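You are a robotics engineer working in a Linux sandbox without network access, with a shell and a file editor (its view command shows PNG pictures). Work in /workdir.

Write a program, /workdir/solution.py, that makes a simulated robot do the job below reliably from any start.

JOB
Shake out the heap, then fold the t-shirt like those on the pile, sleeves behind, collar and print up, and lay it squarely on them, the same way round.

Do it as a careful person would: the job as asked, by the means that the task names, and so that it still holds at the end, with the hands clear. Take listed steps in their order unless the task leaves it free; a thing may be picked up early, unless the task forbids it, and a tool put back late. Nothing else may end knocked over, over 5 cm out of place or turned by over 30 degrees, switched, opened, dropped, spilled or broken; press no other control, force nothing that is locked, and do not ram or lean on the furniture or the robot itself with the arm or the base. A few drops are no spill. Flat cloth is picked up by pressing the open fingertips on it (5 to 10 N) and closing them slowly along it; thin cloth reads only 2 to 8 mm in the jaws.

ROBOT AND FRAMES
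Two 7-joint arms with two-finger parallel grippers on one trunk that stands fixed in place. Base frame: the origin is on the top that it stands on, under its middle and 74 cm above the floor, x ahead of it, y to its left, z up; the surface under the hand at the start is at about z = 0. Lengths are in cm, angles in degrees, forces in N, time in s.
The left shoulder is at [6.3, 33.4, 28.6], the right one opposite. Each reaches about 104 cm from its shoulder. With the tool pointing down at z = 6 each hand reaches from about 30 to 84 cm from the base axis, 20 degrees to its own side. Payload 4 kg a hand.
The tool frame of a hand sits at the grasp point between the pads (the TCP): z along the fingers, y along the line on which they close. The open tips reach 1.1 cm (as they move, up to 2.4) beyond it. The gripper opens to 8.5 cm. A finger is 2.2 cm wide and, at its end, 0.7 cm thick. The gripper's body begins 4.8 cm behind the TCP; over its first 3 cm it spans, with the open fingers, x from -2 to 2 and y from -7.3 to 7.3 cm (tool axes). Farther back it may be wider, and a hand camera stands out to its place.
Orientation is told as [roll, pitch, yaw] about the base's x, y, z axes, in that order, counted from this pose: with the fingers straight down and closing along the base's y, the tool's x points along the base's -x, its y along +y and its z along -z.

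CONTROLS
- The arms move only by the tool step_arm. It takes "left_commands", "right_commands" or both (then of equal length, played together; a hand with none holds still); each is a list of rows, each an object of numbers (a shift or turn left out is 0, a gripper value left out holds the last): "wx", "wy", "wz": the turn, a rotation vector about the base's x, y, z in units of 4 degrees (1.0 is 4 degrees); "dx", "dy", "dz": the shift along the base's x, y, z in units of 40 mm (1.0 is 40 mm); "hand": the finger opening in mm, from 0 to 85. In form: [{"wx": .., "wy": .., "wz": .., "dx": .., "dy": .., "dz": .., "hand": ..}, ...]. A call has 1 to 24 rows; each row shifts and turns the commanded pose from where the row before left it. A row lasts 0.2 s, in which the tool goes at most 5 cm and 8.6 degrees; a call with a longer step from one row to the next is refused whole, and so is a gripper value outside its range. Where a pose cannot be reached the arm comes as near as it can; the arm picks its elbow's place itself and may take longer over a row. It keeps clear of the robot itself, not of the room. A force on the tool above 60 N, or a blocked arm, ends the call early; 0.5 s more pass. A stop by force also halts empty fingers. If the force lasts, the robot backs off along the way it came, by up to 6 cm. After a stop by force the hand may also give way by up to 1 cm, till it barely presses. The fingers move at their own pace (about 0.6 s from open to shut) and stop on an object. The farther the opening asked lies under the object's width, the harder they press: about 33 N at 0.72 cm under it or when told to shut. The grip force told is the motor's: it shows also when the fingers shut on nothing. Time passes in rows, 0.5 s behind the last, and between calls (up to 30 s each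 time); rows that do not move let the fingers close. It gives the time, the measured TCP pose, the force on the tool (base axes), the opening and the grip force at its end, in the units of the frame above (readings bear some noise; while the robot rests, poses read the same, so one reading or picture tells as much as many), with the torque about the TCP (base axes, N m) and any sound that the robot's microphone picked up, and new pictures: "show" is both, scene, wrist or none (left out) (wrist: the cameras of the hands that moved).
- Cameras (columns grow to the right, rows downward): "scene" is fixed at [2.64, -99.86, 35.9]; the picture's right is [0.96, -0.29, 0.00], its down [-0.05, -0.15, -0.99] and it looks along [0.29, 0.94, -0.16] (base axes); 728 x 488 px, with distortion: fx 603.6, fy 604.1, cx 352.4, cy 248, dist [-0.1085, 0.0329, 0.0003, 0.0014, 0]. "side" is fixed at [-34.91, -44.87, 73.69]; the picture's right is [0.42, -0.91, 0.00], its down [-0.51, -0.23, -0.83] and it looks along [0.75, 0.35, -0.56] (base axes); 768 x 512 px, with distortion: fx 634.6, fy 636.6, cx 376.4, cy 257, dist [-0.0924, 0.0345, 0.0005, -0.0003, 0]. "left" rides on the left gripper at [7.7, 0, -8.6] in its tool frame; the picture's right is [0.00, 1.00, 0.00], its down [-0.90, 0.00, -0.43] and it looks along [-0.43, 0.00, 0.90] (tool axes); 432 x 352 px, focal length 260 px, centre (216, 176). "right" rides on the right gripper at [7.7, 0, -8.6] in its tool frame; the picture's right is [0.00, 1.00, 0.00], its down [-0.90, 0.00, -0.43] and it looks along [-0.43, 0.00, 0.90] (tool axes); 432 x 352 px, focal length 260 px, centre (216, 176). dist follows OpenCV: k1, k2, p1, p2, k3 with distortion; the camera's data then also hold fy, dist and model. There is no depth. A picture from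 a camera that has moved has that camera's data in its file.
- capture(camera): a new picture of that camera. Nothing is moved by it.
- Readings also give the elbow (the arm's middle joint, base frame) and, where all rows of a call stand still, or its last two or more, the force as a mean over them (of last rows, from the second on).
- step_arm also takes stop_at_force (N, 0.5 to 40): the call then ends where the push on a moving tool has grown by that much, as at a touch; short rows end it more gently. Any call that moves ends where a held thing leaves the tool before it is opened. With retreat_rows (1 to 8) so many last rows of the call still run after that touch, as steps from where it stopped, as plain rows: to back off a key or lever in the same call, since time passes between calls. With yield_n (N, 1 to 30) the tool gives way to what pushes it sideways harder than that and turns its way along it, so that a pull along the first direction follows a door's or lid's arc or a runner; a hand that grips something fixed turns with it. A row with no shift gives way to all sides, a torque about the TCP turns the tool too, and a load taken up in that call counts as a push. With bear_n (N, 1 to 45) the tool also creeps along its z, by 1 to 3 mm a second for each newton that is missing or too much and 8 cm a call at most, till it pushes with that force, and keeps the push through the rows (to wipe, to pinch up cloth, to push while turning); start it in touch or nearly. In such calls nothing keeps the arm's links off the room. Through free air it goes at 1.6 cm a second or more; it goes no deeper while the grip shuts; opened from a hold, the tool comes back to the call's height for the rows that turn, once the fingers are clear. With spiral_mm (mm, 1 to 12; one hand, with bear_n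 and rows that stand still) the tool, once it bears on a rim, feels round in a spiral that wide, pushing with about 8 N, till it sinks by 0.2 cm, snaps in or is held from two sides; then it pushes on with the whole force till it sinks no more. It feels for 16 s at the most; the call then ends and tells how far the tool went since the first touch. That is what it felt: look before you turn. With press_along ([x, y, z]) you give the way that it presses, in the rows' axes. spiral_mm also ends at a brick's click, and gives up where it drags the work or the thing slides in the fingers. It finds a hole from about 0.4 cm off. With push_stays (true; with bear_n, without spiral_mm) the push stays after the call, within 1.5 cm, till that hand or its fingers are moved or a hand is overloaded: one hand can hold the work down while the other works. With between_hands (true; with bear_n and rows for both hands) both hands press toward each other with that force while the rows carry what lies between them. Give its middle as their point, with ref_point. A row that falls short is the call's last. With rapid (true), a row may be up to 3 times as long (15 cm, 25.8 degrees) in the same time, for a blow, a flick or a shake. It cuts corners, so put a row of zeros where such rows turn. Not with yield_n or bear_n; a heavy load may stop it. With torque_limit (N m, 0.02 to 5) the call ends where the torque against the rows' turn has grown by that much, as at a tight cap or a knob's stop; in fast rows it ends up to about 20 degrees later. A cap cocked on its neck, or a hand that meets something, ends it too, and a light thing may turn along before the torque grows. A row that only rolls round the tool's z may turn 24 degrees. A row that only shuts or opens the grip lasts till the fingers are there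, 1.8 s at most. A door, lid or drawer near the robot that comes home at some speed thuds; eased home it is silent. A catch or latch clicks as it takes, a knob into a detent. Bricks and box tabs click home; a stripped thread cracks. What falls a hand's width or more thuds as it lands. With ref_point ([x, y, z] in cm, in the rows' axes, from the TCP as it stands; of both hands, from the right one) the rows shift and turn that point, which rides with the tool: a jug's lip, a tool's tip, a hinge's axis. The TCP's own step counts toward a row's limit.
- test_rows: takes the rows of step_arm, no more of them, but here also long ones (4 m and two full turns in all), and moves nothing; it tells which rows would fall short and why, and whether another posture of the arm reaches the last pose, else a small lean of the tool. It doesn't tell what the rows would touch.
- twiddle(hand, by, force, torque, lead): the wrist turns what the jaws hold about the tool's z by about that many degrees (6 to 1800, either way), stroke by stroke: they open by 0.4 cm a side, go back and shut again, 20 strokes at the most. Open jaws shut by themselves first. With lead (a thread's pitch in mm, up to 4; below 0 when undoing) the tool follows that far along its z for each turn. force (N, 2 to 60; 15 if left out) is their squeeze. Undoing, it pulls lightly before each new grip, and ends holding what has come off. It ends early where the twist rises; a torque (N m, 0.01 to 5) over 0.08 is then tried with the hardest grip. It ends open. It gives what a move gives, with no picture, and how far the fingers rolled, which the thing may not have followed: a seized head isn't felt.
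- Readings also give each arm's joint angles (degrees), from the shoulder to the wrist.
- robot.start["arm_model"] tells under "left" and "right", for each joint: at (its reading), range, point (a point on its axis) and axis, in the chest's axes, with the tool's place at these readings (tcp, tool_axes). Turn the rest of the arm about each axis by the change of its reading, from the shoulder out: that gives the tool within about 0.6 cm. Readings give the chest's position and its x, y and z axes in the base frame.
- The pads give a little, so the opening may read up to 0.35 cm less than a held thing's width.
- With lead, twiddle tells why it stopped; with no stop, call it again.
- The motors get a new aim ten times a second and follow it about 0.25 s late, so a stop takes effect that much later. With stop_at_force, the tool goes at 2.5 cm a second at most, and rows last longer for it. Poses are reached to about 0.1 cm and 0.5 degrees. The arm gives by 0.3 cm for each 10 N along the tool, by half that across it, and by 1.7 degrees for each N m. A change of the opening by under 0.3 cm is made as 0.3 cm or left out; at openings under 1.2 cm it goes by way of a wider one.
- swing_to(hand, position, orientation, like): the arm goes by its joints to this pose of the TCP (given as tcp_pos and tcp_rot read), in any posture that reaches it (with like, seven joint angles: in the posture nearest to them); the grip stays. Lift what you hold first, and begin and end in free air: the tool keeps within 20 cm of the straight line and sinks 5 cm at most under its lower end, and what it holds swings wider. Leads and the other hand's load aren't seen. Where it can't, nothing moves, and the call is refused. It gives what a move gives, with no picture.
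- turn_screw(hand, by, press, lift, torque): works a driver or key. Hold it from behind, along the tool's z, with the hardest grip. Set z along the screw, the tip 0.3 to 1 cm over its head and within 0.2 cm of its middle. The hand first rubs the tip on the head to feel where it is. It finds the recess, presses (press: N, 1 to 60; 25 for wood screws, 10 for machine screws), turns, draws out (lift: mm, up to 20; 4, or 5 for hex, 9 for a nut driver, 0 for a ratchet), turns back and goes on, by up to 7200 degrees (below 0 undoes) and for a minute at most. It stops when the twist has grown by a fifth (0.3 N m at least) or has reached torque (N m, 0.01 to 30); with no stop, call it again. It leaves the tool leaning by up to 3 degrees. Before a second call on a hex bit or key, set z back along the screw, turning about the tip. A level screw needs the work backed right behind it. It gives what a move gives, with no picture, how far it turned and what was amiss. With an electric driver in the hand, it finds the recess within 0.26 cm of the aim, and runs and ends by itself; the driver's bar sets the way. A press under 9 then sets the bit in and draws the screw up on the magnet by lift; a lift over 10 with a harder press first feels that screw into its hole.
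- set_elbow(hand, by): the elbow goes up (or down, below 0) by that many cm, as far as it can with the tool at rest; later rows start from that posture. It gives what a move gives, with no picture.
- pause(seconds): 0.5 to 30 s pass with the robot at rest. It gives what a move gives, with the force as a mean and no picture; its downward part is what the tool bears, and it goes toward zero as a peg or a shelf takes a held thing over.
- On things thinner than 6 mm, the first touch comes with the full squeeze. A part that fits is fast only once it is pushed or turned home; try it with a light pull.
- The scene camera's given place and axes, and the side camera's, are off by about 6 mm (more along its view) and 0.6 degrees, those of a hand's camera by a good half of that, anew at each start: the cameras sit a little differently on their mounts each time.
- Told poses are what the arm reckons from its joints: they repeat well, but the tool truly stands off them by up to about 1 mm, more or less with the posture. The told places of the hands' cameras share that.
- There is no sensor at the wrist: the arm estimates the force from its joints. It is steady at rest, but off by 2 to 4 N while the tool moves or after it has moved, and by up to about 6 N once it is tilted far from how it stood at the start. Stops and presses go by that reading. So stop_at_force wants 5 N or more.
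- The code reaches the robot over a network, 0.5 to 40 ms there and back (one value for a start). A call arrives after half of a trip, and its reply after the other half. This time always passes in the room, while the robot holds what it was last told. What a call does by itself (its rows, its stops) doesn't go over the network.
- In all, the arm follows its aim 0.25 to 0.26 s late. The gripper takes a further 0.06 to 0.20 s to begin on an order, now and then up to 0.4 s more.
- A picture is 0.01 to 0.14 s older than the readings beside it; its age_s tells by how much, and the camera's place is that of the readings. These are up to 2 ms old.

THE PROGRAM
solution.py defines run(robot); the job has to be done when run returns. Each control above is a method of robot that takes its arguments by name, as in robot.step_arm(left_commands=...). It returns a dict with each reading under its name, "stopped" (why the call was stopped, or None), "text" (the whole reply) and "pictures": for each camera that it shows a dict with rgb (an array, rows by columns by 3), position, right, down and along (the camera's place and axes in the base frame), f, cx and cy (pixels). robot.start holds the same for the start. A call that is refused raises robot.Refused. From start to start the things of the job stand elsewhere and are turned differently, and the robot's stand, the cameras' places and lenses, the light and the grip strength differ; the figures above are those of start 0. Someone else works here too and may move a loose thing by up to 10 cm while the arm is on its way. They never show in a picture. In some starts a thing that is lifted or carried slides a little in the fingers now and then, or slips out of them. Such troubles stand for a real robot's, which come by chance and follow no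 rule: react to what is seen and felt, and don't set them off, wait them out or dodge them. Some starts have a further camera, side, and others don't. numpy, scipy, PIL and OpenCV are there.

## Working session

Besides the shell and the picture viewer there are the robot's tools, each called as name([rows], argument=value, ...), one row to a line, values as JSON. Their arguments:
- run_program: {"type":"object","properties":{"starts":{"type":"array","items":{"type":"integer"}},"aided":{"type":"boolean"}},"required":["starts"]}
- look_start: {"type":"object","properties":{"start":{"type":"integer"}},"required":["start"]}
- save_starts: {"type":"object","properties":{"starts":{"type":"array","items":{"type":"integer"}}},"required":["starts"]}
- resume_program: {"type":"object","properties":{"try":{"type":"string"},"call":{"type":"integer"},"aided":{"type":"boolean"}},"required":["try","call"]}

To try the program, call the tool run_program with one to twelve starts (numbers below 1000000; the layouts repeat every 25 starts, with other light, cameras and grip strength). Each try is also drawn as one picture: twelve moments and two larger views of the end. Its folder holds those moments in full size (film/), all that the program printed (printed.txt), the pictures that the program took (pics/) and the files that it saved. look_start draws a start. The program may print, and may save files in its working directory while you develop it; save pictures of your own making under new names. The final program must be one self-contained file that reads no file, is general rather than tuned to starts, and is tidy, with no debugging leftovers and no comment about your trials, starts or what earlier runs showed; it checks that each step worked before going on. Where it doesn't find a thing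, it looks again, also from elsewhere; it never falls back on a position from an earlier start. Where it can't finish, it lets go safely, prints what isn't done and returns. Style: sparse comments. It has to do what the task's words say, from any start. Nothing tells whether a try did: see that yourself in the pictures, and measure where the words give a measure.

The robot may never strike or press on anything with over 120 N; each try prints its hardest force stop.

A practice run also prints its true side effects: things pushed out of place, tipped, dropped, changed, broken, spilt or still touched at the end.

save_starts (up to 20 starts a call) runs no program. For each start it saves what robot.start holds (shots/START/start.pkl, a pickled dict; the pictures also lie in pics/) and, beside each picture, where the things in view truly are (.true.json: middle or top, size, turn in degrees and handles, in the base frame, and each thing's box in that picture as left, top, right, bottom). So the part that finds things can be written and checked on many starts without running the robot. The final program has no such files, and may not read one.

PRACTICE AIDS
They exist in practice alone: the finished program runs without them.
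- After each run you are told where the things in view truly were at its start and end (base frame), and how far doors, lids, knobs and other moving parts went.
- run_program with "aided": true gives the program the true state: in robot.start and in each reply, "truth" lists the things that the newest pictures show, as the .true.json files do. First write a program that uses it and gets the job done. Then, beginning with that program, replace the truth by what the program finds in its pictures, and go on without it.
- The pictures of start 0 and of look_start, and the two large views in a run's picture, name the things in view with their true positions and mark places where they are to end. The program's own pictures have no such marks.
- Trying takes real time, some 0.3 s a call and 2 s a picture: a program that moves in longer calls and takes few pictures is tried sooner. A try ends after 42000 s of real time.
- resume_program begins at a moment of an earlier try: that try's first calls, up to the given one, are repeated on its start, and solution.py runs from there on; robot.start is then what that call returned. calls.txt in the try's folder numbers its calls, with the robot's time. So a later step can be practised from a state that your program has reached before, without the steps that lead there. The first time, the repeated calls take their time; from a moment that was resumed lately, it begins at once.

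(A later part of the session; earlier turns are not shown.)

```bash
cd /workdir; cat src/c_vision.py; cat src/e_look.py
```

```text
# ---------------------------------------------------------------- pictures

def rays(pic, points):
    d = np.asarray(points, float) - pic["position"]
    depth = d @ pic["along"]
    near = np.maximum(depth, 1e-3)
    return d @ pic["right"] / near, d @ pic["down"] / near, depth


def project(pic, points):
    x, y, depth = rays(pic, points)
    r2 = x * x + y * y
    hidden = (depth < 1) | (r2 > 1.5)
    if "dist" in pic:
        k1, k2, p1, p2, k3 = pic["dist"]
        gain = 1 + k1 * r2 + k2 * r2 ** 2 + k3 * r2 ** 3
        x, y = (x * gain + 2 * p1 * x * y + p2 * (r2 + 2 * x * x),
                y * gain + p1 * (r2 + 2 * y * y) + 2 * p2 * x * y)
    u, v = pic["cx"] + pic["f"] * x, pic["cy"] + pic.get("fy", pic["f"]) * y
    return np.where(hidden, -9, u).astype("f4"), np.where(hidden, -9, v).astype("f4")


def sample(pic, image, points):
    """The image's values at a grid of points; NaN where they are out of view."""
    u, v = project(pic, points)
    return cv2.remap(image, u, v, cv2.INTER_LINEAR, borderMode=cv2.BORDER_CONSTANT, borderValue=[np.nan] * 4)


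def logs(rgb, blur=0.7):
    return np.log(cv2.GaussianBlur(rgb.astype("f4"), (0, 0), blur) + 6)


def tealness(lg):
    return np.minimum(lg[..., 1], lg[..., 2] + 0.12) - lg[..., 0] - 1.5 * np.maximum(lg[..., 2] - lg[..., 1] - 0.15, 0)


def yellowness(lg):
    return (lg[..., 0] + lg[..., 1]) / 2 - lg[..., 2]


def behind_fingers(x, y):
    return ((y > 0.1 + np.clip(np.abs(x) - 0.5, 0, 0.2)) & (np.abs(x) > 0.29)) | (y > 0.52)


def blocked(pic, room, poses, own=None):
    """Where the robot itself is in the picture."""
    height, width = pic["rgb"].shape[:2]
    mask = np.zeros((height, width), "u1")
    rods = Room.FIXED + list(room.bases.values())
    balls = [(c, r) for a, b, r in rods for c in np.linspace(a, b, int(np.linalg.norm(np.subtract(a, b)) / r) + 2)]
    for hand, p in poses.items():
        body = list(zip(room.arms[hand].body(p)[0][0], Arm.RADII + 1.0))
        balls += body[:3] if hand == own else body
    for centre, radius in balls:
        depth = rays(pic, centre)[2]
        u, v = project(pic, centre)
        if depth > radius and u != -9:
            reach = np.linalg.norm(centre - pic["position"])
            cv2.circle(mask, (int(u), int(v)), int(pic["f"] * radius * reach / depth ** 2), 1, -1)
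    if own:
        y, x = (np.mgrid[:height, :width] - np.array([pic["cy"], pic["cx"]])[:, None, None]) / pic["f"]
        bright = pic["rgb"].max(-1)
        dark = ndimage.binary_opening(bright < 0.62 * np.median(bright), iterations=2, border_value=1)
        mask |= ndimage.binary_dilation(dark & behind_fingers(x * 1.1, y + 0.06), iterations=7)
    return mask > 0


def find_table(pics):
    """Fits the table's outline: it is grey, and the wall and the floor around it are warmer in colour."""
    images = []
    for pic in pics:
        lg = logs(pic["rgb"], 0.9)
        lg[(tealness(lg) > 0.15) | (lg.max(-1) < np.log(40))] = np.nan
        images.append(lg[..., 0] - lg[..., 2] + 0.25 * lg[..., 1])
        images.append(lg[..., 0] - lg[..., 2])

    def steps(angle, wall, side, lengthwise, far):
        frame = Frame((0, 0), angle)
        grid = np.stack(np.meshgrid(wall, side, indexing="ij"), -1)
        points = np.dstack([frame.world(grid), np.zeros(grid.shape[:2])])
        total = 0
        for pic, image in zip(pics, images[(0 if far else 1)::2]):
            seen = sample(pic, image, points)
            seen = seen if lengthwise else seen.T
            total = total + np.nan_to_num(np.clip(seen[2:] - seen[:-2], -0.15, 0.15))
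        return np.pad(total, ((1, 1), (0, 0)))

    grid = np.arange(-130.0, 130.5)
    depth, length = (int(s) for s in TABLE_SIZE)
    best = (-np.inf,)
    for angle in np.arange(-75, 76, 1.5):
        ends = np.cumsum(ndimage.maximum_filter1d(steps(angle, grid, grid, True, False), 1, 0), 1)
        sides = np.cumsum(steps(angle, grid, grid, False, False), 1)
        u, v = np.meshgrid(np.arange(150, 130 + depth), np.arange(135, 125 + length), indexing="ij")
        edges = [ends[u, v] - ends[u, v - length], ends[u - depth, v - length] - ends[u - depth, v],
                 sides[v, u] - sides[v, u - depth], sides[v - length, u - depth] - sides[v - length, u]]
        score = sum(ndimage.uniform_filter(np.sign(e) * np.abs(e) ** 0.8, 3) for e in edges)
        i = np.unravel_index(score.argmax(), score.shape)
        best = max(best, (score[i], angle, grid[u[i]], grid[v[i]]))
    _, rough, wall, side = best
    offsets = wall + np.arange(-6, 6, 0.4)
    fits = []
    for angle in rough + np.arange(-2.5, 2.6, 0.5):
        score = steps(angle, offsets, side - np.arange(2, length - 2), True, True).sum(1)
        fits.append((score.max(), angle, offsets[score.argmax()]))
    _, angle, wall = max(fits)
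    return Table(Frame((0, 0), angle).world([wall, side]), angle)


class View:
    """A picture with its colours set against the table's grey: where cloth is, and where the print."""

    def __init__(self, pic, room, poses, own=None):
        self.pic = pic
        hidden = blocked(pic, room, poses, own)
        lg = logs(pic["rgb"], 0.5)
        grid = np.stack(np.meshgrid(*(-np.arange(3, s - 2, 1.5) for s in TABLE_SIZE)), -1)
        grey = sample(pic, np.where((hidden | (tealness(lg) > 0.15))[..., None], np.nan, lg),
                      np.dstack([room.table.world(grid), np.zeros(grid.shape[:2])])).reshape(-1, 3)
        grey = grey[np.isfinite(grey[:, 0])]
        if len(grey) > 40:
            lg = lg - np.median(grey - grey.mean(1, keepdims=True), axis=0).astype("f4")
        teal = tealness(lg)
        level = np.median(teal[teal > 0.3]) if (teal > 0.3).sum() > 50 else 0.6
        teal = np.clip(teal / np.clip(0.75 * level, 0.35, 0.6), 0, 1)
        lit = lg.max(-1) > np.log(26)
        sun = self.print_in(lg, teal > 0.5)
        whole = ndimage.binary_closing((teal > 0.5) | sun, iterations=4)
        holes = ndimage.binary_fill_holes(whole) & ~whole & ndimage.binary_dilation(sun, iterations=25)
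        rim = (whole | holes) & ndimage.binary_dilation(sun | holes, iterations=7)
        self.layers = np.dstack([np.maximum(teal * lit, rim), sun | holes, lg[..., 1]]).astype("f4")
        self.layers[hidden & (self.layers[..., 0] < 0.7)] = np.nan

    @staticmethod
    def print_in(lg, teal):
        """The warm patches that lie in teal; strong yellow may also lie at its edge."""
        labels, count = ndimage.label((lg[..., 0] - lg[..., 2] > 0.35) & (lg[..., 0] > np.log(45)))
        index = np.arange(count + 1)
        ring = np.where(ndimage.maximum_filter(labels, 7) > 0, 0, ndimage.maximum_filter(labels, 11))
        cloth, other = (np.bincount(ring.ravel(), mask.ravel(), count + 1) for mask in (teal, ~teal))
        share = cloth / (cloth + other + 1)
        yellow = ndimage.mean((yellowness(lg) > 0.9) & (lg[..., 0] - lg[..., 1] < 0.35), labels, index)
        within = (index > 0) & (share > 0.62)
        beside = np.isin(index, labels[ndimage.binary_dilation(within[labels], iterations=6)])
        enclosed = beside & (other < 0.3 * cloth + 10)
        return ((index > 0) & (within | enclosed | ((yellow > 0.25) & (beside | (share > 0.2)))))[labels]


class Chart:
    """What the views agree on, seen from above at the height z."""

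    CELL = 0.25

    def __init__(self, views, table, z=0.4):
        self.table, self.views, self.z = table, views, z
        grid = np.stack(np.meshgrid(*(-np.arange(-4, s + 4, self.CELL) for s in TABLE_SIZE), indexing="ij"), -1)
        self.xy = table.world(grid)
        points = np.dstack([self.xy, np.full(grid.shape[:2], z)])
        self.layers = np.array([sample(v.pic, v.layers, points) for v in views])
        known = np.isfinite(self.layers[..., 0])
        self.count = known.sum(0)
        self.on_table = table.inside(self.xy) > 0
        cloth = np.where(known, self.layers[..., 0], 1).min(0) > 0.5
        self.cloth = ndimage.binary_opening(cloth & (self.count > 0), iterations=1)
        self.sun = np.nan_to_num(self.layers[..., 1]).max(0) > 0.5

    def cells(self, xy):
        return (4 - self.table.local(xy)) / self.CELL

    def place(self, cells):
        return self.table.world(4 - np.asarray(cells, float) * self.CELL)

    def read(self, image, xy):
        cells = self.cells(xy)
        return ndimage.map_coordinates(image.astype("f4"), np.moveaxis(cells, -1, 0), order=1, mode="nearest")

    def blobs(self, mask, least):
        """The connected parts of at least so many square cm, largest first."""
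        labels, count = ndimage.label(mask)
        areas = np.bincount(labels.ravel())[1:] * self.CELL ** 2
        return [labels == i + 1 for i in np.argsort(-areas) if areas[i] >= least]

    def behind(self, pile):
        """Where the pile stands, or hides the table from one of the views."""
        eyes = [np.array(view.pic["position"]) for view in self.views]
        places = [self.xy] + [self.xy + (e[:2] - self.xy) * (pile.top - self.z) / (e[2] - self.z) for e in eyes]
        return np.min([pile.distance(xy) for xy in places], 0) < -1.5

    def middle(self, mask):
        return self.xy[mask].mean(0)

    def area(self, mask):
        return mask.sum() * self.CELL ** 2


class Pile(Frame):
    """The top shirt of the pile; u points at its collar."""

    def __init__(self, centre, angle, length, width, top):
        super().__init__(centre, angle)
        self.length, self.width, self.top = length, width, top

    def distance(self, xy):
        """How far points are outside the pile and its board."""
        out = np.abs(self.local(xy)) - [self.length / 2 + 3, self.width / 2 + 3]
        return np.linalg.norm(np.maximum(out, 0), axis=-1) + np.minimum(out.max(-1), 0)


def box_of(points, rough):
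    """The rectangle that fits the points, with its u within 30 degrees of the rough bearing."""
    fits = []
    for angle in rough + np.arange(-30, 30, 0.5):
        uv = Frame((0, 0), angle).local(points)
        low, high = np.percentile(uv, [1.5, 98.5], axis=0)
        fits.append((np.prod(high - low), angle))
    frame = Frame((0, 0), min(fits)[1])
    low, high = np.percentile(frame.local(points), [0.3, 99.7], axis=0)
    return Frame(frame.world((low + high) / 2), frame.angle), high - low


def locate_sun(views, table, near):
    """Where the middle of the print is, from two or more views, or None."""
    lines = []
    for view in views:
        chart = Chart([view], table, 4.0)
        suns = chart.blobs(ndimage.binary_opening(chart.sun & chart.cloth, iterations=5), 8)
        suns = [m for m in map(chart.middle, suns) if np.linalg.norm(m - near) < 16]
        if suns:
            lines.append((np.array(view.pic["position"]), unit(at(suns[0], 4.0) - view.pic["position"])))
    if len(lines) < 2:
        return None
    flat = [np.eye(3) - np.outer(d, d) for _, d in lines]
    return np.linalg.lstsq(sum(flat), sum(f @ p for f, (p, _) in zip(flat, lines)), rcond=None)[0]


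def read_pile(views, table, near):
    """Measures a folded shirt with its print up, or gives None."""
    sun = locate_sun(views, table, near)
    if sun is None:
        return None
    chart = Chart(views, table, sun[2] - 0.4)
    tops = [b for b in chart.blobs(ndimage.binary_fill_holes(chart.cloth), 200) if chart.read(b, sun[None])[0] > 0.5]
    if not tops:
        return None
    top = ndimage.binary_opening(tops[0], iterations=4)
    box, (length, width) = box_of(chart.xy[top], bearing(chart.middle(top) - sun[:2]))
    if not (15 < width < 26 and 18 < length < 30 and chart.area(top) > 0.8 * length * width):
        return None
    # The box misses the rounded sides and the points of the collar.
    return Pile(box.world([0.45, 0]), box.angle, length + 1.1, width + 0.8, sun[2] + 0.5)


class Eyes:
    """Takes the hand cameras to where they see something."""

    def __init__(self, rig):
        self.rig, self.room, self.station = rig, rig.room, None

    def view(self, camera):
        poses = {h: self.rig.now(h) for h in HANDS}
        return View(self.rig.picture(camera), self.room, poses, camera if camera in HANDS else None)

    def stations(self, hand, points, height, slant):
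        """Poses that see the points, those first whose line of sight has the slant asked for."""
        leans = range(-36, 37, 6)
        options = np.array(list(itertools.product(range(0, 360, 15), leans, leans, (0, 6, 12), (-0.33, -0.22, -0.1))))
        poses = np.c_[np.zeros((len(options), 3)), options[:, :3]]
        axes, target = tool_axes(poses), (points.min(0) + points.max(0)) / 2
        sight = np.einsum("nij,nj->ni", axes, CAMERA_AXES[2] + options[:, 4:] * CAMERA_AXES[1])
        sight /= np.linalg.norm(sight, axis=1)[:, None]
        eye = target + sight * ((height - options[:, 3] - target[2]) / np.minimum(sight[:, 2], -0.1))[:, None]
        poses[:, :3] = eye - axes @ CAMERA_AT
        x, y, z = np.einsum("kj,nij,npi->knp", CAMERA_AXES, axes, points - eye[:, None], optimize=True)
        x, y = x / z, y / z
        missed = (np.abs(x) > 0.8) | (y < -0.65) | behind_fingers(x, y)
        cost = 40 * np.linalg.norm(sight[:, :2] - slant, axis=1) + 0.3 * options[:, 3] + 45 * missed.mean(1)
        near = np.argsort(cost)[:4000]
        poses, cost = poses[near], cost[near]
        room, _, q = self.room.alone(hand, poses)
        present = self.room.arms[hand].joints(self.rig.now(hand))[0]
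        cost += 0.02 * np.abs(q - present).max(1) + 0.08 * np.abs(q[:, 3]) + 2 * np.maximum(3 - room, 0)
        order = [i for i in np.argsort(cost) if room[i] > 0.5 and abs(q[i, 3]) < 60]
        return [(cost[i], hand, poses[i]) for i in order[:40:8]]

    def look_at(self, points, height=57.0, slant=(0.0, 0.0), hands=HANDS):
        options = [s for h in hands for s in self.stations(h, np.atleast_2d(points), height, slant)]
        for _, hand, station in sorted(options, key=lambda s: s[0]):
            with contextlib.suppress(Trouble):
                return self.look_from(hand, station)
        raise Trouble("no place to look from")

    def look_from(self, hand, station):
        self.rig.bring({hand: station}, 85)
        self.rig.settle()
        self.station = hand, station
        return self.view(hand)

    def pile_at(self, near):
        """Looks at a place from three sides and measures the pile, if it is there."""
        hand = min(HANDS, key=lambda h: np.linalg.norm(near - self.room.arms[h].shoulder[:2]))
        views = [self.look_at(at(near, 4), 48, hands=[hand])]
        chart = Chart(views, self.room.table, 4.0)
        parts = [b for b in chart.blobs(chart.cloth, 60) if np.linalg.norm(chart.middle(b) - near) < 20]
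        if not parts or chart.area(parts[0] & chart.sun) < 15:
            return None
        near = chart.middle(parts[0])
        if np.linalg.norm(views[0].pic["position"][:2] - near) > 7:
            views = [self.look_at(at(near, 4), 48, hands=[hand])]
        return read_pile(views + self.beside(hand, near), self.room.table, near)

    def beside(self, hand, near):
        """Two more views from either side. The hand only shifts, so that errors in the camera's aim cancel out."""
        rig, here = self.rig, self.rig.now(hand)
        pairs = [here + np.outer((1, -1), np.r_[far * heading(here[3] + 90 + turn), 0, 0, 0, 0]) + [0, 0, rise, 0, 0, 0]
                 for far in (11, 7, 4) for turn in (0, 25, -25, 50, -50) for rise in (0, -6, 5)]
        for pair in pairs:
            if self.room.spare({**in_rows({hand: [here, *pair]}), OTHER[hand]: rig.now(OTHER[hand])}) > -0.5:
                views = []
                for station in pair:
                    rig.follow({hand: station})
                    rig.settle()
                    views.append(self.view(hand))
                return views
        return [self.look_at(at(near, 4), 42, s * heading(here[3] + 90), [hand]) for s in (-0.3, 0.3)]

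    def search(self, inspect, ignore=None):
        """Inspects the teal things in sight, then the parts of the table that aren't, till something is found."""
        table, tried = self.room.table, []
        views = [self.view(camera) for camera in self.rig.robot.start["pictures"]]
        for _ in range(10):
            chart = Chart(views, table, 3.0)
            wanted = chart.on_table & (ignore.distance(chart.xy) > 0 if ignore else True)
            parts = sorted(chart.blobs(chart.cloth & wanted, 30), key=lambda b: 0 if ignore else -(b & chart.sun).sum())
            places = [chart.middle(b) for b in parts]
            unseen = ndimage.distance_transform_edt((chart.count == 0) & wanted) * chart.CELL
            if unseen.max() > 4:
                places.append(chart.place(np.unravel_index(unseen.argmax(), unseen.shape)))
            places += [table.world([-u, -v]) for v in (60, 100, 20) for u in (60, 25)]
            near = next((p for p in places if all(np.linalg.norm(p - t) > 10 for t in tried)), None)
            if near is None:
                break
            tried.append(near)
            try:
                found = inspect(near)
            except Trouble:
                continue
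            if found:
                return found
            views += [self.view(h) for h in HANDS]
        return None

    def shirt_at(self, places, z=0.4):
        """The outline of the loose shirt at about these places, from as many views as it takes to see all round it."""
        places, pile = np.atleast_2d(places), self.room.pile
        near, views = places.mean(0), []
        height = np.clip(28 + 1.2 * np.linalg.norm(places - near, axis=1).max(), 46, 57)
        for slant in ((0, 0), (0, 0), (0, 0.25), (0, -0.25), (0.25, 0)):
            views.append(self.look_at(np.c_[places, np.zeros(len(places))], height, slant))
            chart = Chart(views, self.room.table, z)
            parts = chart.blobs(chart.cloth & ~chart.behind(pile), 40)
            parts = [b for b in parts if pile.distance(chart.middle(b)) > 3 or np.linalg.norm(chart.middle(b) - near) < 10]
            if not parts:
                return None
            unseen = ndimage.binary_dilation(parts[0], iterations=2) & (chart.count == 0) & chart.on_table
            if unseen.sum() < 25:
                break
            places = chart.xy[ndimage.binary_dilation(unseen, iterations=12)]
            places = places[::len(places) // 20]
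        return Shape(chart, parts[0])

    def confirm(self, shape, hands):
        """Checks from close by that the cloth still lies as it did."""
        if any(shape.has_moved(self.view(hand), self.room.pile) for hand in hands):
            raise Trouble("the shirt has been moved")


class Survey:
    """The pile from above each of its four sides: how far the cloth reaches there, and where the print is.

    A later survey looks from the same stations, so that errors in the cameras' aim cancel out.
    """

    def __init__(self, eyes, pile, earlier=None):
        self.pile, self.stations, self.reach, views = pile, [], [], []
        for k, out in enumerate((pile.u, pile.v, -pile.u, -pile.v)):
            rim = [at(pile.centre + far * out + aside * across(out), 4) for far in (-3, 15) for aside in (-11, 0, 11)]
            views.append(eyes.look_from(*earlier.stations[k]) if earlier else eyes.look_at(rim, 46, -0.1 * out))
            self.stations.append(eyes.station)
            chart = Chart(views[-1:], eyes.room.table, 4.0)
            parts = [chart.xy[b] for b in chart.blobs(chart.cloth, 20) if pile.distance(chart.xy[b]).min() < -3]
            self.reach.append(max([np.sort((xy - pile.centre) @ out)[-8] for xy in parts], default=0))
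        self.sun = locate_sun(views, eyes.room.table, pile.centre)

    def change(self, earlier):
        """How much farther the cloth reaches at each side, and how the print has shifted (u, v, z)."""
        shift = np.full(3, np.inf)
        if self.sun is not None and earlier.sun is not None:
            shift = np.r_[self.pile.local(self.sun) - self.pile.local(earlier.sun), self.sun[2] - earlier.sun[2]]
        return np.maximum(np.subtract(self.reach, earlier.reach), 0), shift
```

```bash
cd /workdir; cat src/d_shape.py; cat src/f_plan.py; cat src/z_dev.py; cat dev/m1.py; cat build.sh
```

```text
# ---------------------------------------------------------------- the shirt's outline

HALF_LENGTH, HALF_WIDTH = 21.7, 16.0
ARMPIT, SHOULDER, NECK = (4.1, 16.0), (18.1, 13.5), (21.7, 5.2)
PATTERN = [(-HALF_LENGTH, HALF_WIDTH), ARMPIT, (4.1, 21.0), (10.5, 24.5), SHOULDER, NECK, (19.8, 0.0)]


def mirrored(points):
    points = np.array(points, float)
    return np.vstack([points, points[::-1] * [1, -1]])


def along(points, step=1.0):
    points = np.array(points, float)
    knots = np.r_[0, np.cumsum(np.linalg.norm(np.diff(points, axis=0), axis=1))]
    t = np.linspace(0, knots[-1], int(knots[-1] / step) + 2)
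    return np.stack([np.interp(t, knots, c) for c in points.T], 1)


class Shape:
    """A patch of cloth on a chart. Its outline runs counter-clockwise in steps of half a cm."""

    def __init__(self, chart, mask):
        self.chart, self.mask = chart, ndimage.binary_fill_holes(mask)
        self.centre, self.area = chart.middle(self.mask), chart.area(self.mask)
        self.sun = chart.sun & self.mask
        depth = ndimage.distance_transform_edt(self.mask) - ndimage.distance_transform_edt(~self.mask)
        self.depth = ndimage.gaussian_filter((depth - 0.5 * np.sign(depth)) * chart.CELL, 1.0).astype("f4")
        rim = max(cv2.findContours(self.mask.astype("u1"), cv2.RETR_EXTERNAL, cv2.CHAIN_APPROX_NONE)[0], key=len)
        rim = ndimage.gaussian_filter1d(chart.place(rim[:, 0, ::-1]), 1.5, axis=0, mode="wrap")
        rim = rim if cv2.contourArea(rim.astype("f4"), True) > 0 else rim[::-1]
        self.outline = along(np.vstack([rim, rim[0]]), 0.5)[:-1]

    def inside(self, xy):
        """How far points lie inside the outline."""
        return self.chart.read(self.depth, np.atleast_2d(xy))

    def inset(self, point, direction, depth):
        """The place that lies so deep inside the edge which is met on going from the point in that direction."""
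        line = point + np.arange(-5, 8, 0.1)[:, None] * direction
        within = self.inside(line) > 0
        edges = np.flatnonzero(within[:-1] & ~within[1:])
        if not len(edges):
            raise Trouble("the cloth has no edge where one is expected")
        return line[edges[np.abs(edges - 50).argmin()]] + (0.05 - depth) * direction

    def has_moved(self, view, pile):
        """Whether a close view shows table where cloth was, or cloth where none was."""
        chart, eye = Chart([view], self.chart.table, self.chart.z), view.pic["position"]
        near = (np.linalg.norm(chart.xy - eye[:2], axis=-1) < 17) & (chart.count > 0) & ~chart.behind(pile)
        near &= rays(view.pic, np.dstack([chart.xy, np.zeros(near.shape)]))[1] < 0.06  # above the fingers
        xy = chart.xy[near & chart.cloth]
        deepest = np.max([self.inside(xy + (eye[:2] - xy) * z / eye[2]) for z in (0, 2, 4, 6, 9)], 0)
        return chart.area(near & ~chart.cloth & (self.depth > 2.2)) > 8 or chart.area(deepest < -2.2) > 15

    def corners(self, least=40):
        """The places along the outline where it turns outward, and by how much."""
        z = self.outline @ [1, 1j]
        turn = np.degrees(np.angle((np.roll(z, -7) - z) / (z - np.roll(z, 7))))
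        peaks = np.flatnonzero((turn >= ndimage.maximum_filter1d(turn, 9, mode="wrap")) & (turn > least))
        return peaks, turn

    def stitching(self, edge):
        """How plainly a dark seam runs inside a stretch of the outline."""
        inward = across(unit(edge[-1] - edge[0]))
        points = edge[:, None] + np.arange(0.25, 3.5, 0.125)[:, None] * inward
        best = 0.0
        for layer in self.chart.layers:
            shade = self.chart.read(layer[..., 2], points)
            dips = np.minimum(shade[:, :-10], shade[:, 10:]) - shade[:, 5:-5]
            dips = dips[np.isfinite(dips).all(1)]
            if len(dips) > len(edge) / 3:
                dips = ndimage.maximum_filter1d(ndimage.uniform_filter1d(dips, 7, axis=0), 3, axis=1)
                best = max(best, np.percentile(dips, 30, axis=0).max())
        return best

    def hems(self):
        """Edges that may be the hem, the likeliest first: a cost, a frame whose u points inward, the width."""
        peaks, turn = self.corners()
        found = []
        for i, j in itertools.permutations(peaks, 2):
            edge = np.roll(self.outline, -i, axis=0)[:(j - i) % len(self.outline) + 1]
            width = np.linalg.norm(edge[-1] - edge[0])
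            if not (25 < width < 35 and len(edge) < 2.5 * width):
                continue
            frame = Frame((edge[0] + edge[-1]) / 2, bearing(edge[-1] - edge[0]) + 90)
            bow = np.abs(frame.local(edge)[:, 0]).max()
            cost = (abs(width - 31) / 2 + bow / 2 + (abs(turn[i] - 75) + abs(turn[j] - 75)) / 60
                    + 2.5 * max(0, 1 - self.stitching(edge[4:-4]) / 0.04))
            found.append((cost, frame, width))
        return sorted(found, key=lambda f: f[0])

    def tip(self, index, depth=2.3):
        """A place to pinch just inside a corner."""
        corner = self.outline[index]
        near = self.chart.xy[self.mask]
        return corner + depth * unit(near[np.linalg.norm(near - corner, axis=1) < 4].mean(0) - corner)

    def fit(self, frame, points):
        """Moves the frame till the points (u, v) lie on the outline."""
        def placed(x):
            return Frame(frame.world(x[:2]), frame.angle + 3 * x[2])

        def off(x):
            return self.inside(placed(x).world(points)).astype(float)

        def slopes(x):
            return np.stack([(off(x + d) - off(x - d)) / 0.2 for d in 0.1 * np.eye(3)], 1)

        x = np.zeros(3)
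        for scale in (2.0, 0.4):
            x = optimize.least_squares(off, x, slopes, loss="cauchy", f_scale=scale, max_nfev=25).x
        return placed(x)

    def beyond(self, frame, polygon):
        """How far the cloth sticks out of a polygon (u, v)."""
        polygon = np.array(polygon, "f4")
        return max(-cv2.pointPolygonTest(polygon, (float(u), float(v)), True) for u, v in frame.local(self.outline))


class Spread:
    """How well an outline agrees with a flat shirt that has the given sides (1, -1) folded in to half a width."""

    def __init__(self, shape, guess, folded, half):
        edges, tops, limits, self.folded = [], [], [], folded
        for side in (1, -1):
            if side in folded:
                edge, top = [(-18, half - 1.2), (17, half)], [(20.3, half - 1)]
                limit = [(-HALF_LENGTH, half), (0, half), (7, half + 6), (14, half + 6), (20, half)]
            else:
                edge, top, limit = [(-18, HALF_WIDTH), (1, HALF_WIDTH)], [SHOULDER], PATTERN[:-2]
            edges.append(along(edge) * [1, side])
            tops.append(along(top + PATTERN[-2:], 0.5) * [1, side])
            limits.append((np.array(limit + PATTERN[-2:]) * [1, side])[::side])
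        self.frame = shape.fit(guess, np.vstack(edges + tops))
        self.sides = {s: shape.inside(self.frame.world(e)) for s, e in zip((1, -1), edges)}
        top = shape.inside(self.frame.world(np.vstack(tops)))
        self.hem = shape.inside(self.frame.world(along([(-HALF_LENGTH, 2 - half), (-HALF_LENGTH, half - 2)])))
        self.beyond = shape.beyond(self.frame, np.vstack(limits))
        off = np.concatenate([*self.sides.values(), top])
        self.misfit, self.missing = np.minimum(np.abs(off), 2.5).mean(), -off.min()
        self.good = (self.misfit < 0.65 + 0.15 * len(folded) and self.missing < 2.0 + 0.6 * len(folded)
                     and self.beyond < 2.5 and self.hem.min() > -3.5)


# ---------------------------------------------------------------- planning

PINCH_Z = 2.7
HOVER = 10.0
EASE = 1.5


def lifted(poses, by):
    return np.asarray(poses) + [0, 0, by, 0, 0, 0]


def track(frame, closing, *points):
    """Poses from points (u, v, z, lean toward the closing bearing) of a frame; closing counts from its u."""
    points = np.array([np.r_[p, 0][:4] for p in points], float)
    angle = frame.angle + closing
    return np.c_[frame.world(points[:, :2]), points[:, 2], np.full(len(points), angle + 90),
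                 points[:, 3:] * heading(angle)]


def held_line(*stations):
    """Two tracks from stations (middle, bearing that the cloth faces, width, height) of a line between the hands."""
    return [np.array([pose(middle + side * width / 2 * heading(angle + 90), z, angle + 90)
                      for middle, angle, width, z in stations]) for side in (1, -1)]


def arc(frame, closing, start, end, rise, low=PINCH_Z, lean=0.0):
    """A track that turns a point of the cloth over, from start to end (u, v)."""
    start, end = np.array(start, float), np.array(end, float)
    turn = np.radians([0, 30, 60, 90, 120, 150, 180])
    share = (1 - np.cos(turn)) / 2
    return track(frame, closing, *[(*(start + s * (end - start)), PINCH_Z + rise * np.sin(t) + s * (low - PINCH_Z), lean * s)
                                   for s, t in zip(share, turn)])


class Planner:
    """Chooses the hands for one or two tracks, and how they turn and lean along them."""

    LEANS = np.array(list(itertools.product((-30, -15, 0, 15, 30), (-45, -30, -15, 0, 15, 30, 45))), float)

    def __init__(self, room):
        self.room = room

    @staticmethod
    def shortage(room):
        return np.maximum(2.5 - room, 0) ** 2 + 60 * np.maximum(-room, 0) + 30 * (room < 0) + 300 * (room < -0.7)

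    def leaned(self, hand, poses, turn, pinched, leans=LEANS):
        """Each pose with each lean: poses, costs, balls, joints. Both fingertips must be level where they pinch."""
        poses = np.repeat(poses[..., None, :], len(leans), -2)
        poses[..., 3] += turn
        side = np.moveaxis(heading(poses[..., 3]), 0, -1)
        poses[..., 4:] += leans[:, :1] * side + leans[:, 1:] * side[..., ::-1] * [-1, 1]
        room, balls, q = self.room.alone(hand, poses.reshape(-1, 6))
        cost = (self.shortage(room) + (q[:, 3] / 45) ** 2).reshape(poses.shape[:-1]) + leans ** 2 @ [1 / 350, 1 / 1100]
        if pinched:
            cost[..., 0, :] += 1e3 * (leans[:, 1] != 0) + (leans[:, 0] / 15) ** 2
        return poses, cost, balls.reshape(*cost.shape, -1, 3), q.reshape(*cost.shape, 6)

    def rough(self, tracks):
        """A quick cost for each of many pairs of tracks."""
        cost = [np.min([self.leaned(h, tracks, turn, False, self.LEANS[3::7])[1].min(-1).sum(-1) for turn in (0, 180)], 0)
                for h in HANDS]
        return (cost[0] + cost[1][:, ::-1]).min(1)

    def changes(self, q):
        """What it costs to go from each lean to each, for every step of a track with these joint angles."""
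        change = ((self.LEANS[:, None] - self.LEANS) ** 2).sum(-1) / 300
        jump = np.abs(q[:-1, :, None, 3] - q[1:, None, :, 3])
        return np.where(change > 3.1, 1e4, change) + (np.maximum(jump - 45, 0) / 4) ** 2

    @staticmethod
    def smoothest(cost, changes):
        """The cheapest sequence of leans; cost has an axis for the steps and one for each hand."""
        totals = [cost[0]]
        for k, step in enumerate(cost[1:]):
            total = totals[-1]
            for change in changes:
                total = (np.moveaxis(total, 0, -1)[..., None] + change[k]).min(-2)
            totals.append(total + step)
        path, extra = [], 0
        for k, total in reversed(list(enumerate(totals))):
            path.append(np.unravel_index((total + extra).argmin(), total.shape))
            extra = sum(np.ix_(*[change[k - 1][:, i] for change, i in zip(changes, path[-1])]))
        return totals[-1].min(), np.transpose(path[::-1])

    def plan(self, tracks, hands=None, turns=(0, 20, -20), held=None, pinched=False):
        """Gives the cost and the ways (hand -> poses), which are None if there is no room.

        With held (hand -> pose) the tracks go on from a grip that is already closed.
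        """
        tracks = [np.vstack([lifted(t[0], 0 if held else HOVER), t, lifted(t[-1], HOVER * (t[-1, 2] < 15))]) for t in tracks]
        choices = []
        for order in [hands] if hands else itertools.permutations(HANDS, len(tracks)):
            options = []
            for hand, way in zip(order, tracks):
                options.append([])
                for angle in [wrap(held[hand][3] - way[0, 3])] if held else [t + flip for t in turns for flip in (0, 180)]:
                    poses, cost, balls, q = self.leaned(hand, way, angle, pinched or not held)
                    options[-1].append((hand, poses, cost + (0 if held else (wrap(2 * angle) / 30) ** 2), balls, q))
            choices += [(sum(o[2].min(1).sum() for o in choice), choice) for choice in itertools.product(*options)]
        best = (900, None)
        for least, choice in sorted(choices, key=lambda c: c[0]):
            if least >= min(best[0], 400):
                break
            order, poses, costs, balls, joints = zip(*choice)
            cost = costs[0].copy() if len(order) == 1 else self.paired(costs, balls, best[0])
            if cost is None:
                continue
            cost[1] += cost[0]
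            cost[-2] += cost[-1]
            total, picks = self.smoothest(cost[1:-1], [self.changes(q[1:-1]) for q in joints])
            ways = {h: p[1 + np.arange(len(i)), i] for h, p, i in zip(order, poses, picks)}
            whole = {h: np.vstack([lifted(w[0], 0 if held else HOVER), w]) for h, w in ways.items()}
            if total < best[0] and self.room.spare(in_rows(whole)) > -1.2:
                best = (total, ways)
        return best if best[1] else (np.inf, None)

    def paired(self, costs, balls, most):
        """The costs of two hands' leans together, or None as soon as they are bound to exceed the most."""
        cost = costs[0][:, :, None] + costs[1][:, None]
        for k, (i, j) in enumerate(zip(costs[0] < 300, costs[1] < 300)):
            if not (i.any() and j.any()):
                return None
            cost[k][np.ix_(i, j)] += self.shortage(self.room.apart(balls[0][k, i], balls[1][k, j]))
            if cost[k].min() > 300 or cost.min((1, 2)).sum() >= most:
                return None
        return cost


# ---- development only
import os, sys, time, pickle, traceback
INRUN = 'runs' in os.getcwd()
LOG = open('log.txt', 'w', buffering=1) if INRUN else sys.stdout
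START = int(os.getcwd().split('start')[-1].split('_')[0]) if INRUN and 'start' in os.getcwd() else 0
T0 = time.time()
np.set_printoptions(precision=1, suppress=True, linewidth=200)
def log(*a): LOG.write(' '.join(map(str, a)) + '\n')
class Spy:
    def __init__(s, robot): s.r = robot; s.start = robot.start; s.Refused = robot.Refused; s.n = 0; s.truth = {}; s.note(robot.start)
    def note(s, r):
        for t in r.get('truth') or []:
            if 'own_corners' in t: s.truth = t
    def __getattr__(s, name):
        def call(**kw):
            r = getattr(s.r, name)(**kw); s.n += 1; s.note(r)
            who = [f.name for f in traceback.extract_stack()[:-1] if f.name not in ('play', 'follow', 'call', '<module>')][-3:]
            if 'left_tcp_pos' in r and name != 'capture':
                n = max([len(v) for v in kw.values() if isinstance(v, list)] + [0])
                hs = [h for h in HANDS if h + '_commands' in kw or kw.get('hand') == h]
                log(f"#{s.n} [{time.time()-T0:.0f}s t={r['t']:.1f}] {name}/{n} {'>'.join(who)} {r['stopped'] or ''} " + ' | '.join(
                    f"{h[0]} {np.round(r[h+'_tcp_pos'],1).tolist()} F{r[h+'_force']} w{r[h+'_width']}/{r[h+'_finger_force']} q{np.round(r[h+'_joint angles']).astype(int).tolist()}" for h in hs))
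            else: log(f"#{s.n} {name} {kw.get('camera','')} {'>'.join(who)}")
            return r
        return call
def dump(name, obj): pickle.dump(obj, open(name + '.pkl', 'wb'))
_View_init = View.__init__
VIEWS = []
def _view_init(self, pic, room, poses, own=None):
    _View_init(self, pic, room, poses, own)
    self.id = len(VIEWS); VIEWS.append(1)
    if INRUN:
        q = {k: v for k, v in pic.items() if k != 'rgb'}
        dump(f'v{self.id:03d}', (q, cv2.imencode('.png', pic['rgb'])[1], poses, own, (room.table.centre, room.table.angle)))
View.__init__ = _view_init
def _wrap(cls, name, after):
    f = getattr(cls, name)
    def g(self, *a, **k):
        r = f(self, *a, **k); after(self, r, *a); return r
    g.__name__ = name; setattr(cls, name, g)
LOOKS = []
def _looked(job, s):
    t = job.rig.robot.truth; n = len(LOOKS); LOOKS.append(1)
    log('LOOK', n, f'area {s.area:.0f} sun {s.chart.area(s.sun):.0f} at', s.centre, 'views', len(s.chart.views), 'hems', [round(float(h[0]), 1) for h in s.hems()[:2]], 'open', t.get('lies_open'), 'top', t.get('top_z'))
    if INRUN: dump(f'look_{n}', (s.chart.views[0].id, t, s.centre)); dump(f'shape_{n}', (s.outline, [v.id for v in s.chart.views], len(job.history)))
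def _sp(job, s, *a):
    if s: log('SPREAD', sorted(s.folded), s.frame.centre, round(s.frame.angle), f'misfit {s.misfit:.2f} missing {s.missing:.1f} beyond {s.beyond:.1f} hem {s.hem.min():.1f}..{s.hem.max():.1f} sides', [np.percentile(v, [0, 50, 100]).round(1).tolist() for v in s.sides.values()])
def _ap(hands, r, ways, *a):
    log('MOVE', JOB[0].history[-1], {h[0]: (w[0, :4].round(1).tolist(), w[-1, :3].round(1).tolist()) for h, w in ways.items()})
    if INRUN: dump(f'move_{len(LOOKS)-1}', (JOB[0].history[-1], ways))
JOB = []
_wrap(Job, 'find_shirt', _looked); _wrap(Job, 'spread', _sp); _wrap(Hands, 'approach', _ap)
_wrap(Job, '__init__', lambda j, r, *a: (JOB.append(j), log('TABLE', j.room.table.centre, j.room.table.angle)))
_wrap(Job, 'find_pile', lambda j, r: (log('PILE', j.room.pile.centre, np.array([j.room.pile.angle, j.room.pile.length, j.room.pile.width, j.room.pile.top])), INRUN and dump('pile', vars(j.room.pile))))
_wrap(Places, 'best', lambda p, r, *a: log('FRAME', r and (r[0].centre, r[0].angle, round(p.costs[p.frames.index(r[0])]))))
def _hb(j, r, s):
    if j.halved and s.sun.any():
        b, size = box_of(s.chart.xy[s.mask], j.frame.angle + 180); log('HALVED', bool(r), (b.centre, round(b.angle)), np.r_[size, 100 * s.area / size.prod()], b.local(s.chart.middle(s.sun)))
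_wrap(Job, 'halved_box', _hb)
_wrap(Survey, 'change', lambda s, r, e: log('SURVEY over', np.subtract(s.reach, e.reach), 'shift', r[1], 'bare', np.array(e.reach), e.sun))
_wrap(Job, 'is_neat', lambda j, r, *a: (log('NEAT', r), after(j)))
_step = Job.step
def _logged_step(job, *a):
    try: return _step(job, *a)
    except (Trouble, job.rig.robot.Refused) as e:
        log('TROUBLE', e, '<', '<'.join(f.name for f in traceback.extract_tb(e.__traceback__)[:1:-1] if f.name != 'g')); raise
Job.step = _logged_step
_run = run
def run(robot):
    robot = Spy(robot)
    try: _run(robot)
    except Exception: log('CRASH', traceback.format_exc()); raise
    log('HISTORY', JOB[0].history)
ENDS = []
def after(job):
    pile = job.room.pile; c = 'efghijkl'[len(ENDS)]; ENDS.append(1)
    for k, sl in enumerate([(0, 0), .55 * pile.v, .55 * pile.u]):
        try: v = job.eyes.look_at(at(pile.centre, 5), 45 - 5 * (k > 0), sl)
        except Trouble: continue
        log('END', v.id, job.rig.robot.truth)
        if INRUN: dump(f'look_{c}{k}', (v.id, job.rig.robot.truth, pile.centre))
# empty-handed transfers
_fo = Rig.follow
def _follow(rig, ways, step=4.8, opening=None, tries=3):
    if tries < 3: log('RETRY', tries, rig.state.get('text', '')[:400].replace('\n', ' / '))
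    return _fo(rig, ways, step, opening, tries)
Rig.follow = _follow
def run(robot):
    robot = Spy(robot); job = Job(robot); rig = job.rig; job.history = ['stack']
    for h in HANDS: rig.raise_elbow(h)
    job.find_pile(); pile = job.room.pile; pl = job.places; rnd = np.random.default_rng(START)
    order = [i for i in np.argsort(pl.costs) if pl.costs[i] < pl.costs.min() + 150]
    for k, i in enumerate([order[0], *rnd.choice(order[:12], 3)]):
        f = pl.frames[i]; f = Frame(f.centre + rnd.normal(0, 1.2, 2), f.angle + rnd.normal(0, 4))
        grips = f.world([(-2, -FOLD_GRIP), (-2, FOLD_GRIP)])
        plans = Transfer(job.room, grips, Frame(pile.world((-9.1, 0)), pile.angle), pile.top).plans()
        log('CASE', k, f.centre, round(f.angle), 'plans', [round(c) for c, _ in plans][:8])
        for c, ways in plans:
            try:
                up = {h: np.vstack([lifted(w[0], 10), w[2:]]) for h, w in ways.items()}
                rig.bring({h: w[1:] for h, w in up.items()}, 45)
                ok = rig.can_follow({h: w[1:] for h, w in up.items()}); log('CAN', ok, round(c), 'spare', round(job.room.spare(in_rows(ways)), 1))
                if not ok: continue
                rig.holds = lambda h: True
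                job.hands.carry(ways, slice(3, Transfer.FREE.start), 3.5)
                job.hands.carry(ways, slice(Transfer.FREE.start, Transfer.FREE.stop + 1), 3.5)
                job.hands.carry(ways, slice(Transfer.FREE.stop + 1, None), 2.5)
                del rig.holds
                job.hands.release(ways, 35); log('RESULT ok')
                break
            except NoWay: log('RESULT noway')
            except Trouble as e:
                log('RESULT', e, rig.state.get('text', '')[:400]); rig.__dict__.pop('holds', None); break
        try: Survey(job.eyes, pile) if k == 0 else 0
        except Trouble as e: log('RESULT survey', e)
#!/bin/bash
cd /workdir; cat src/[a-y]_*.py src/z_dev.py "$@" > solution.py; python3 -m py_compile solution.py; date
```

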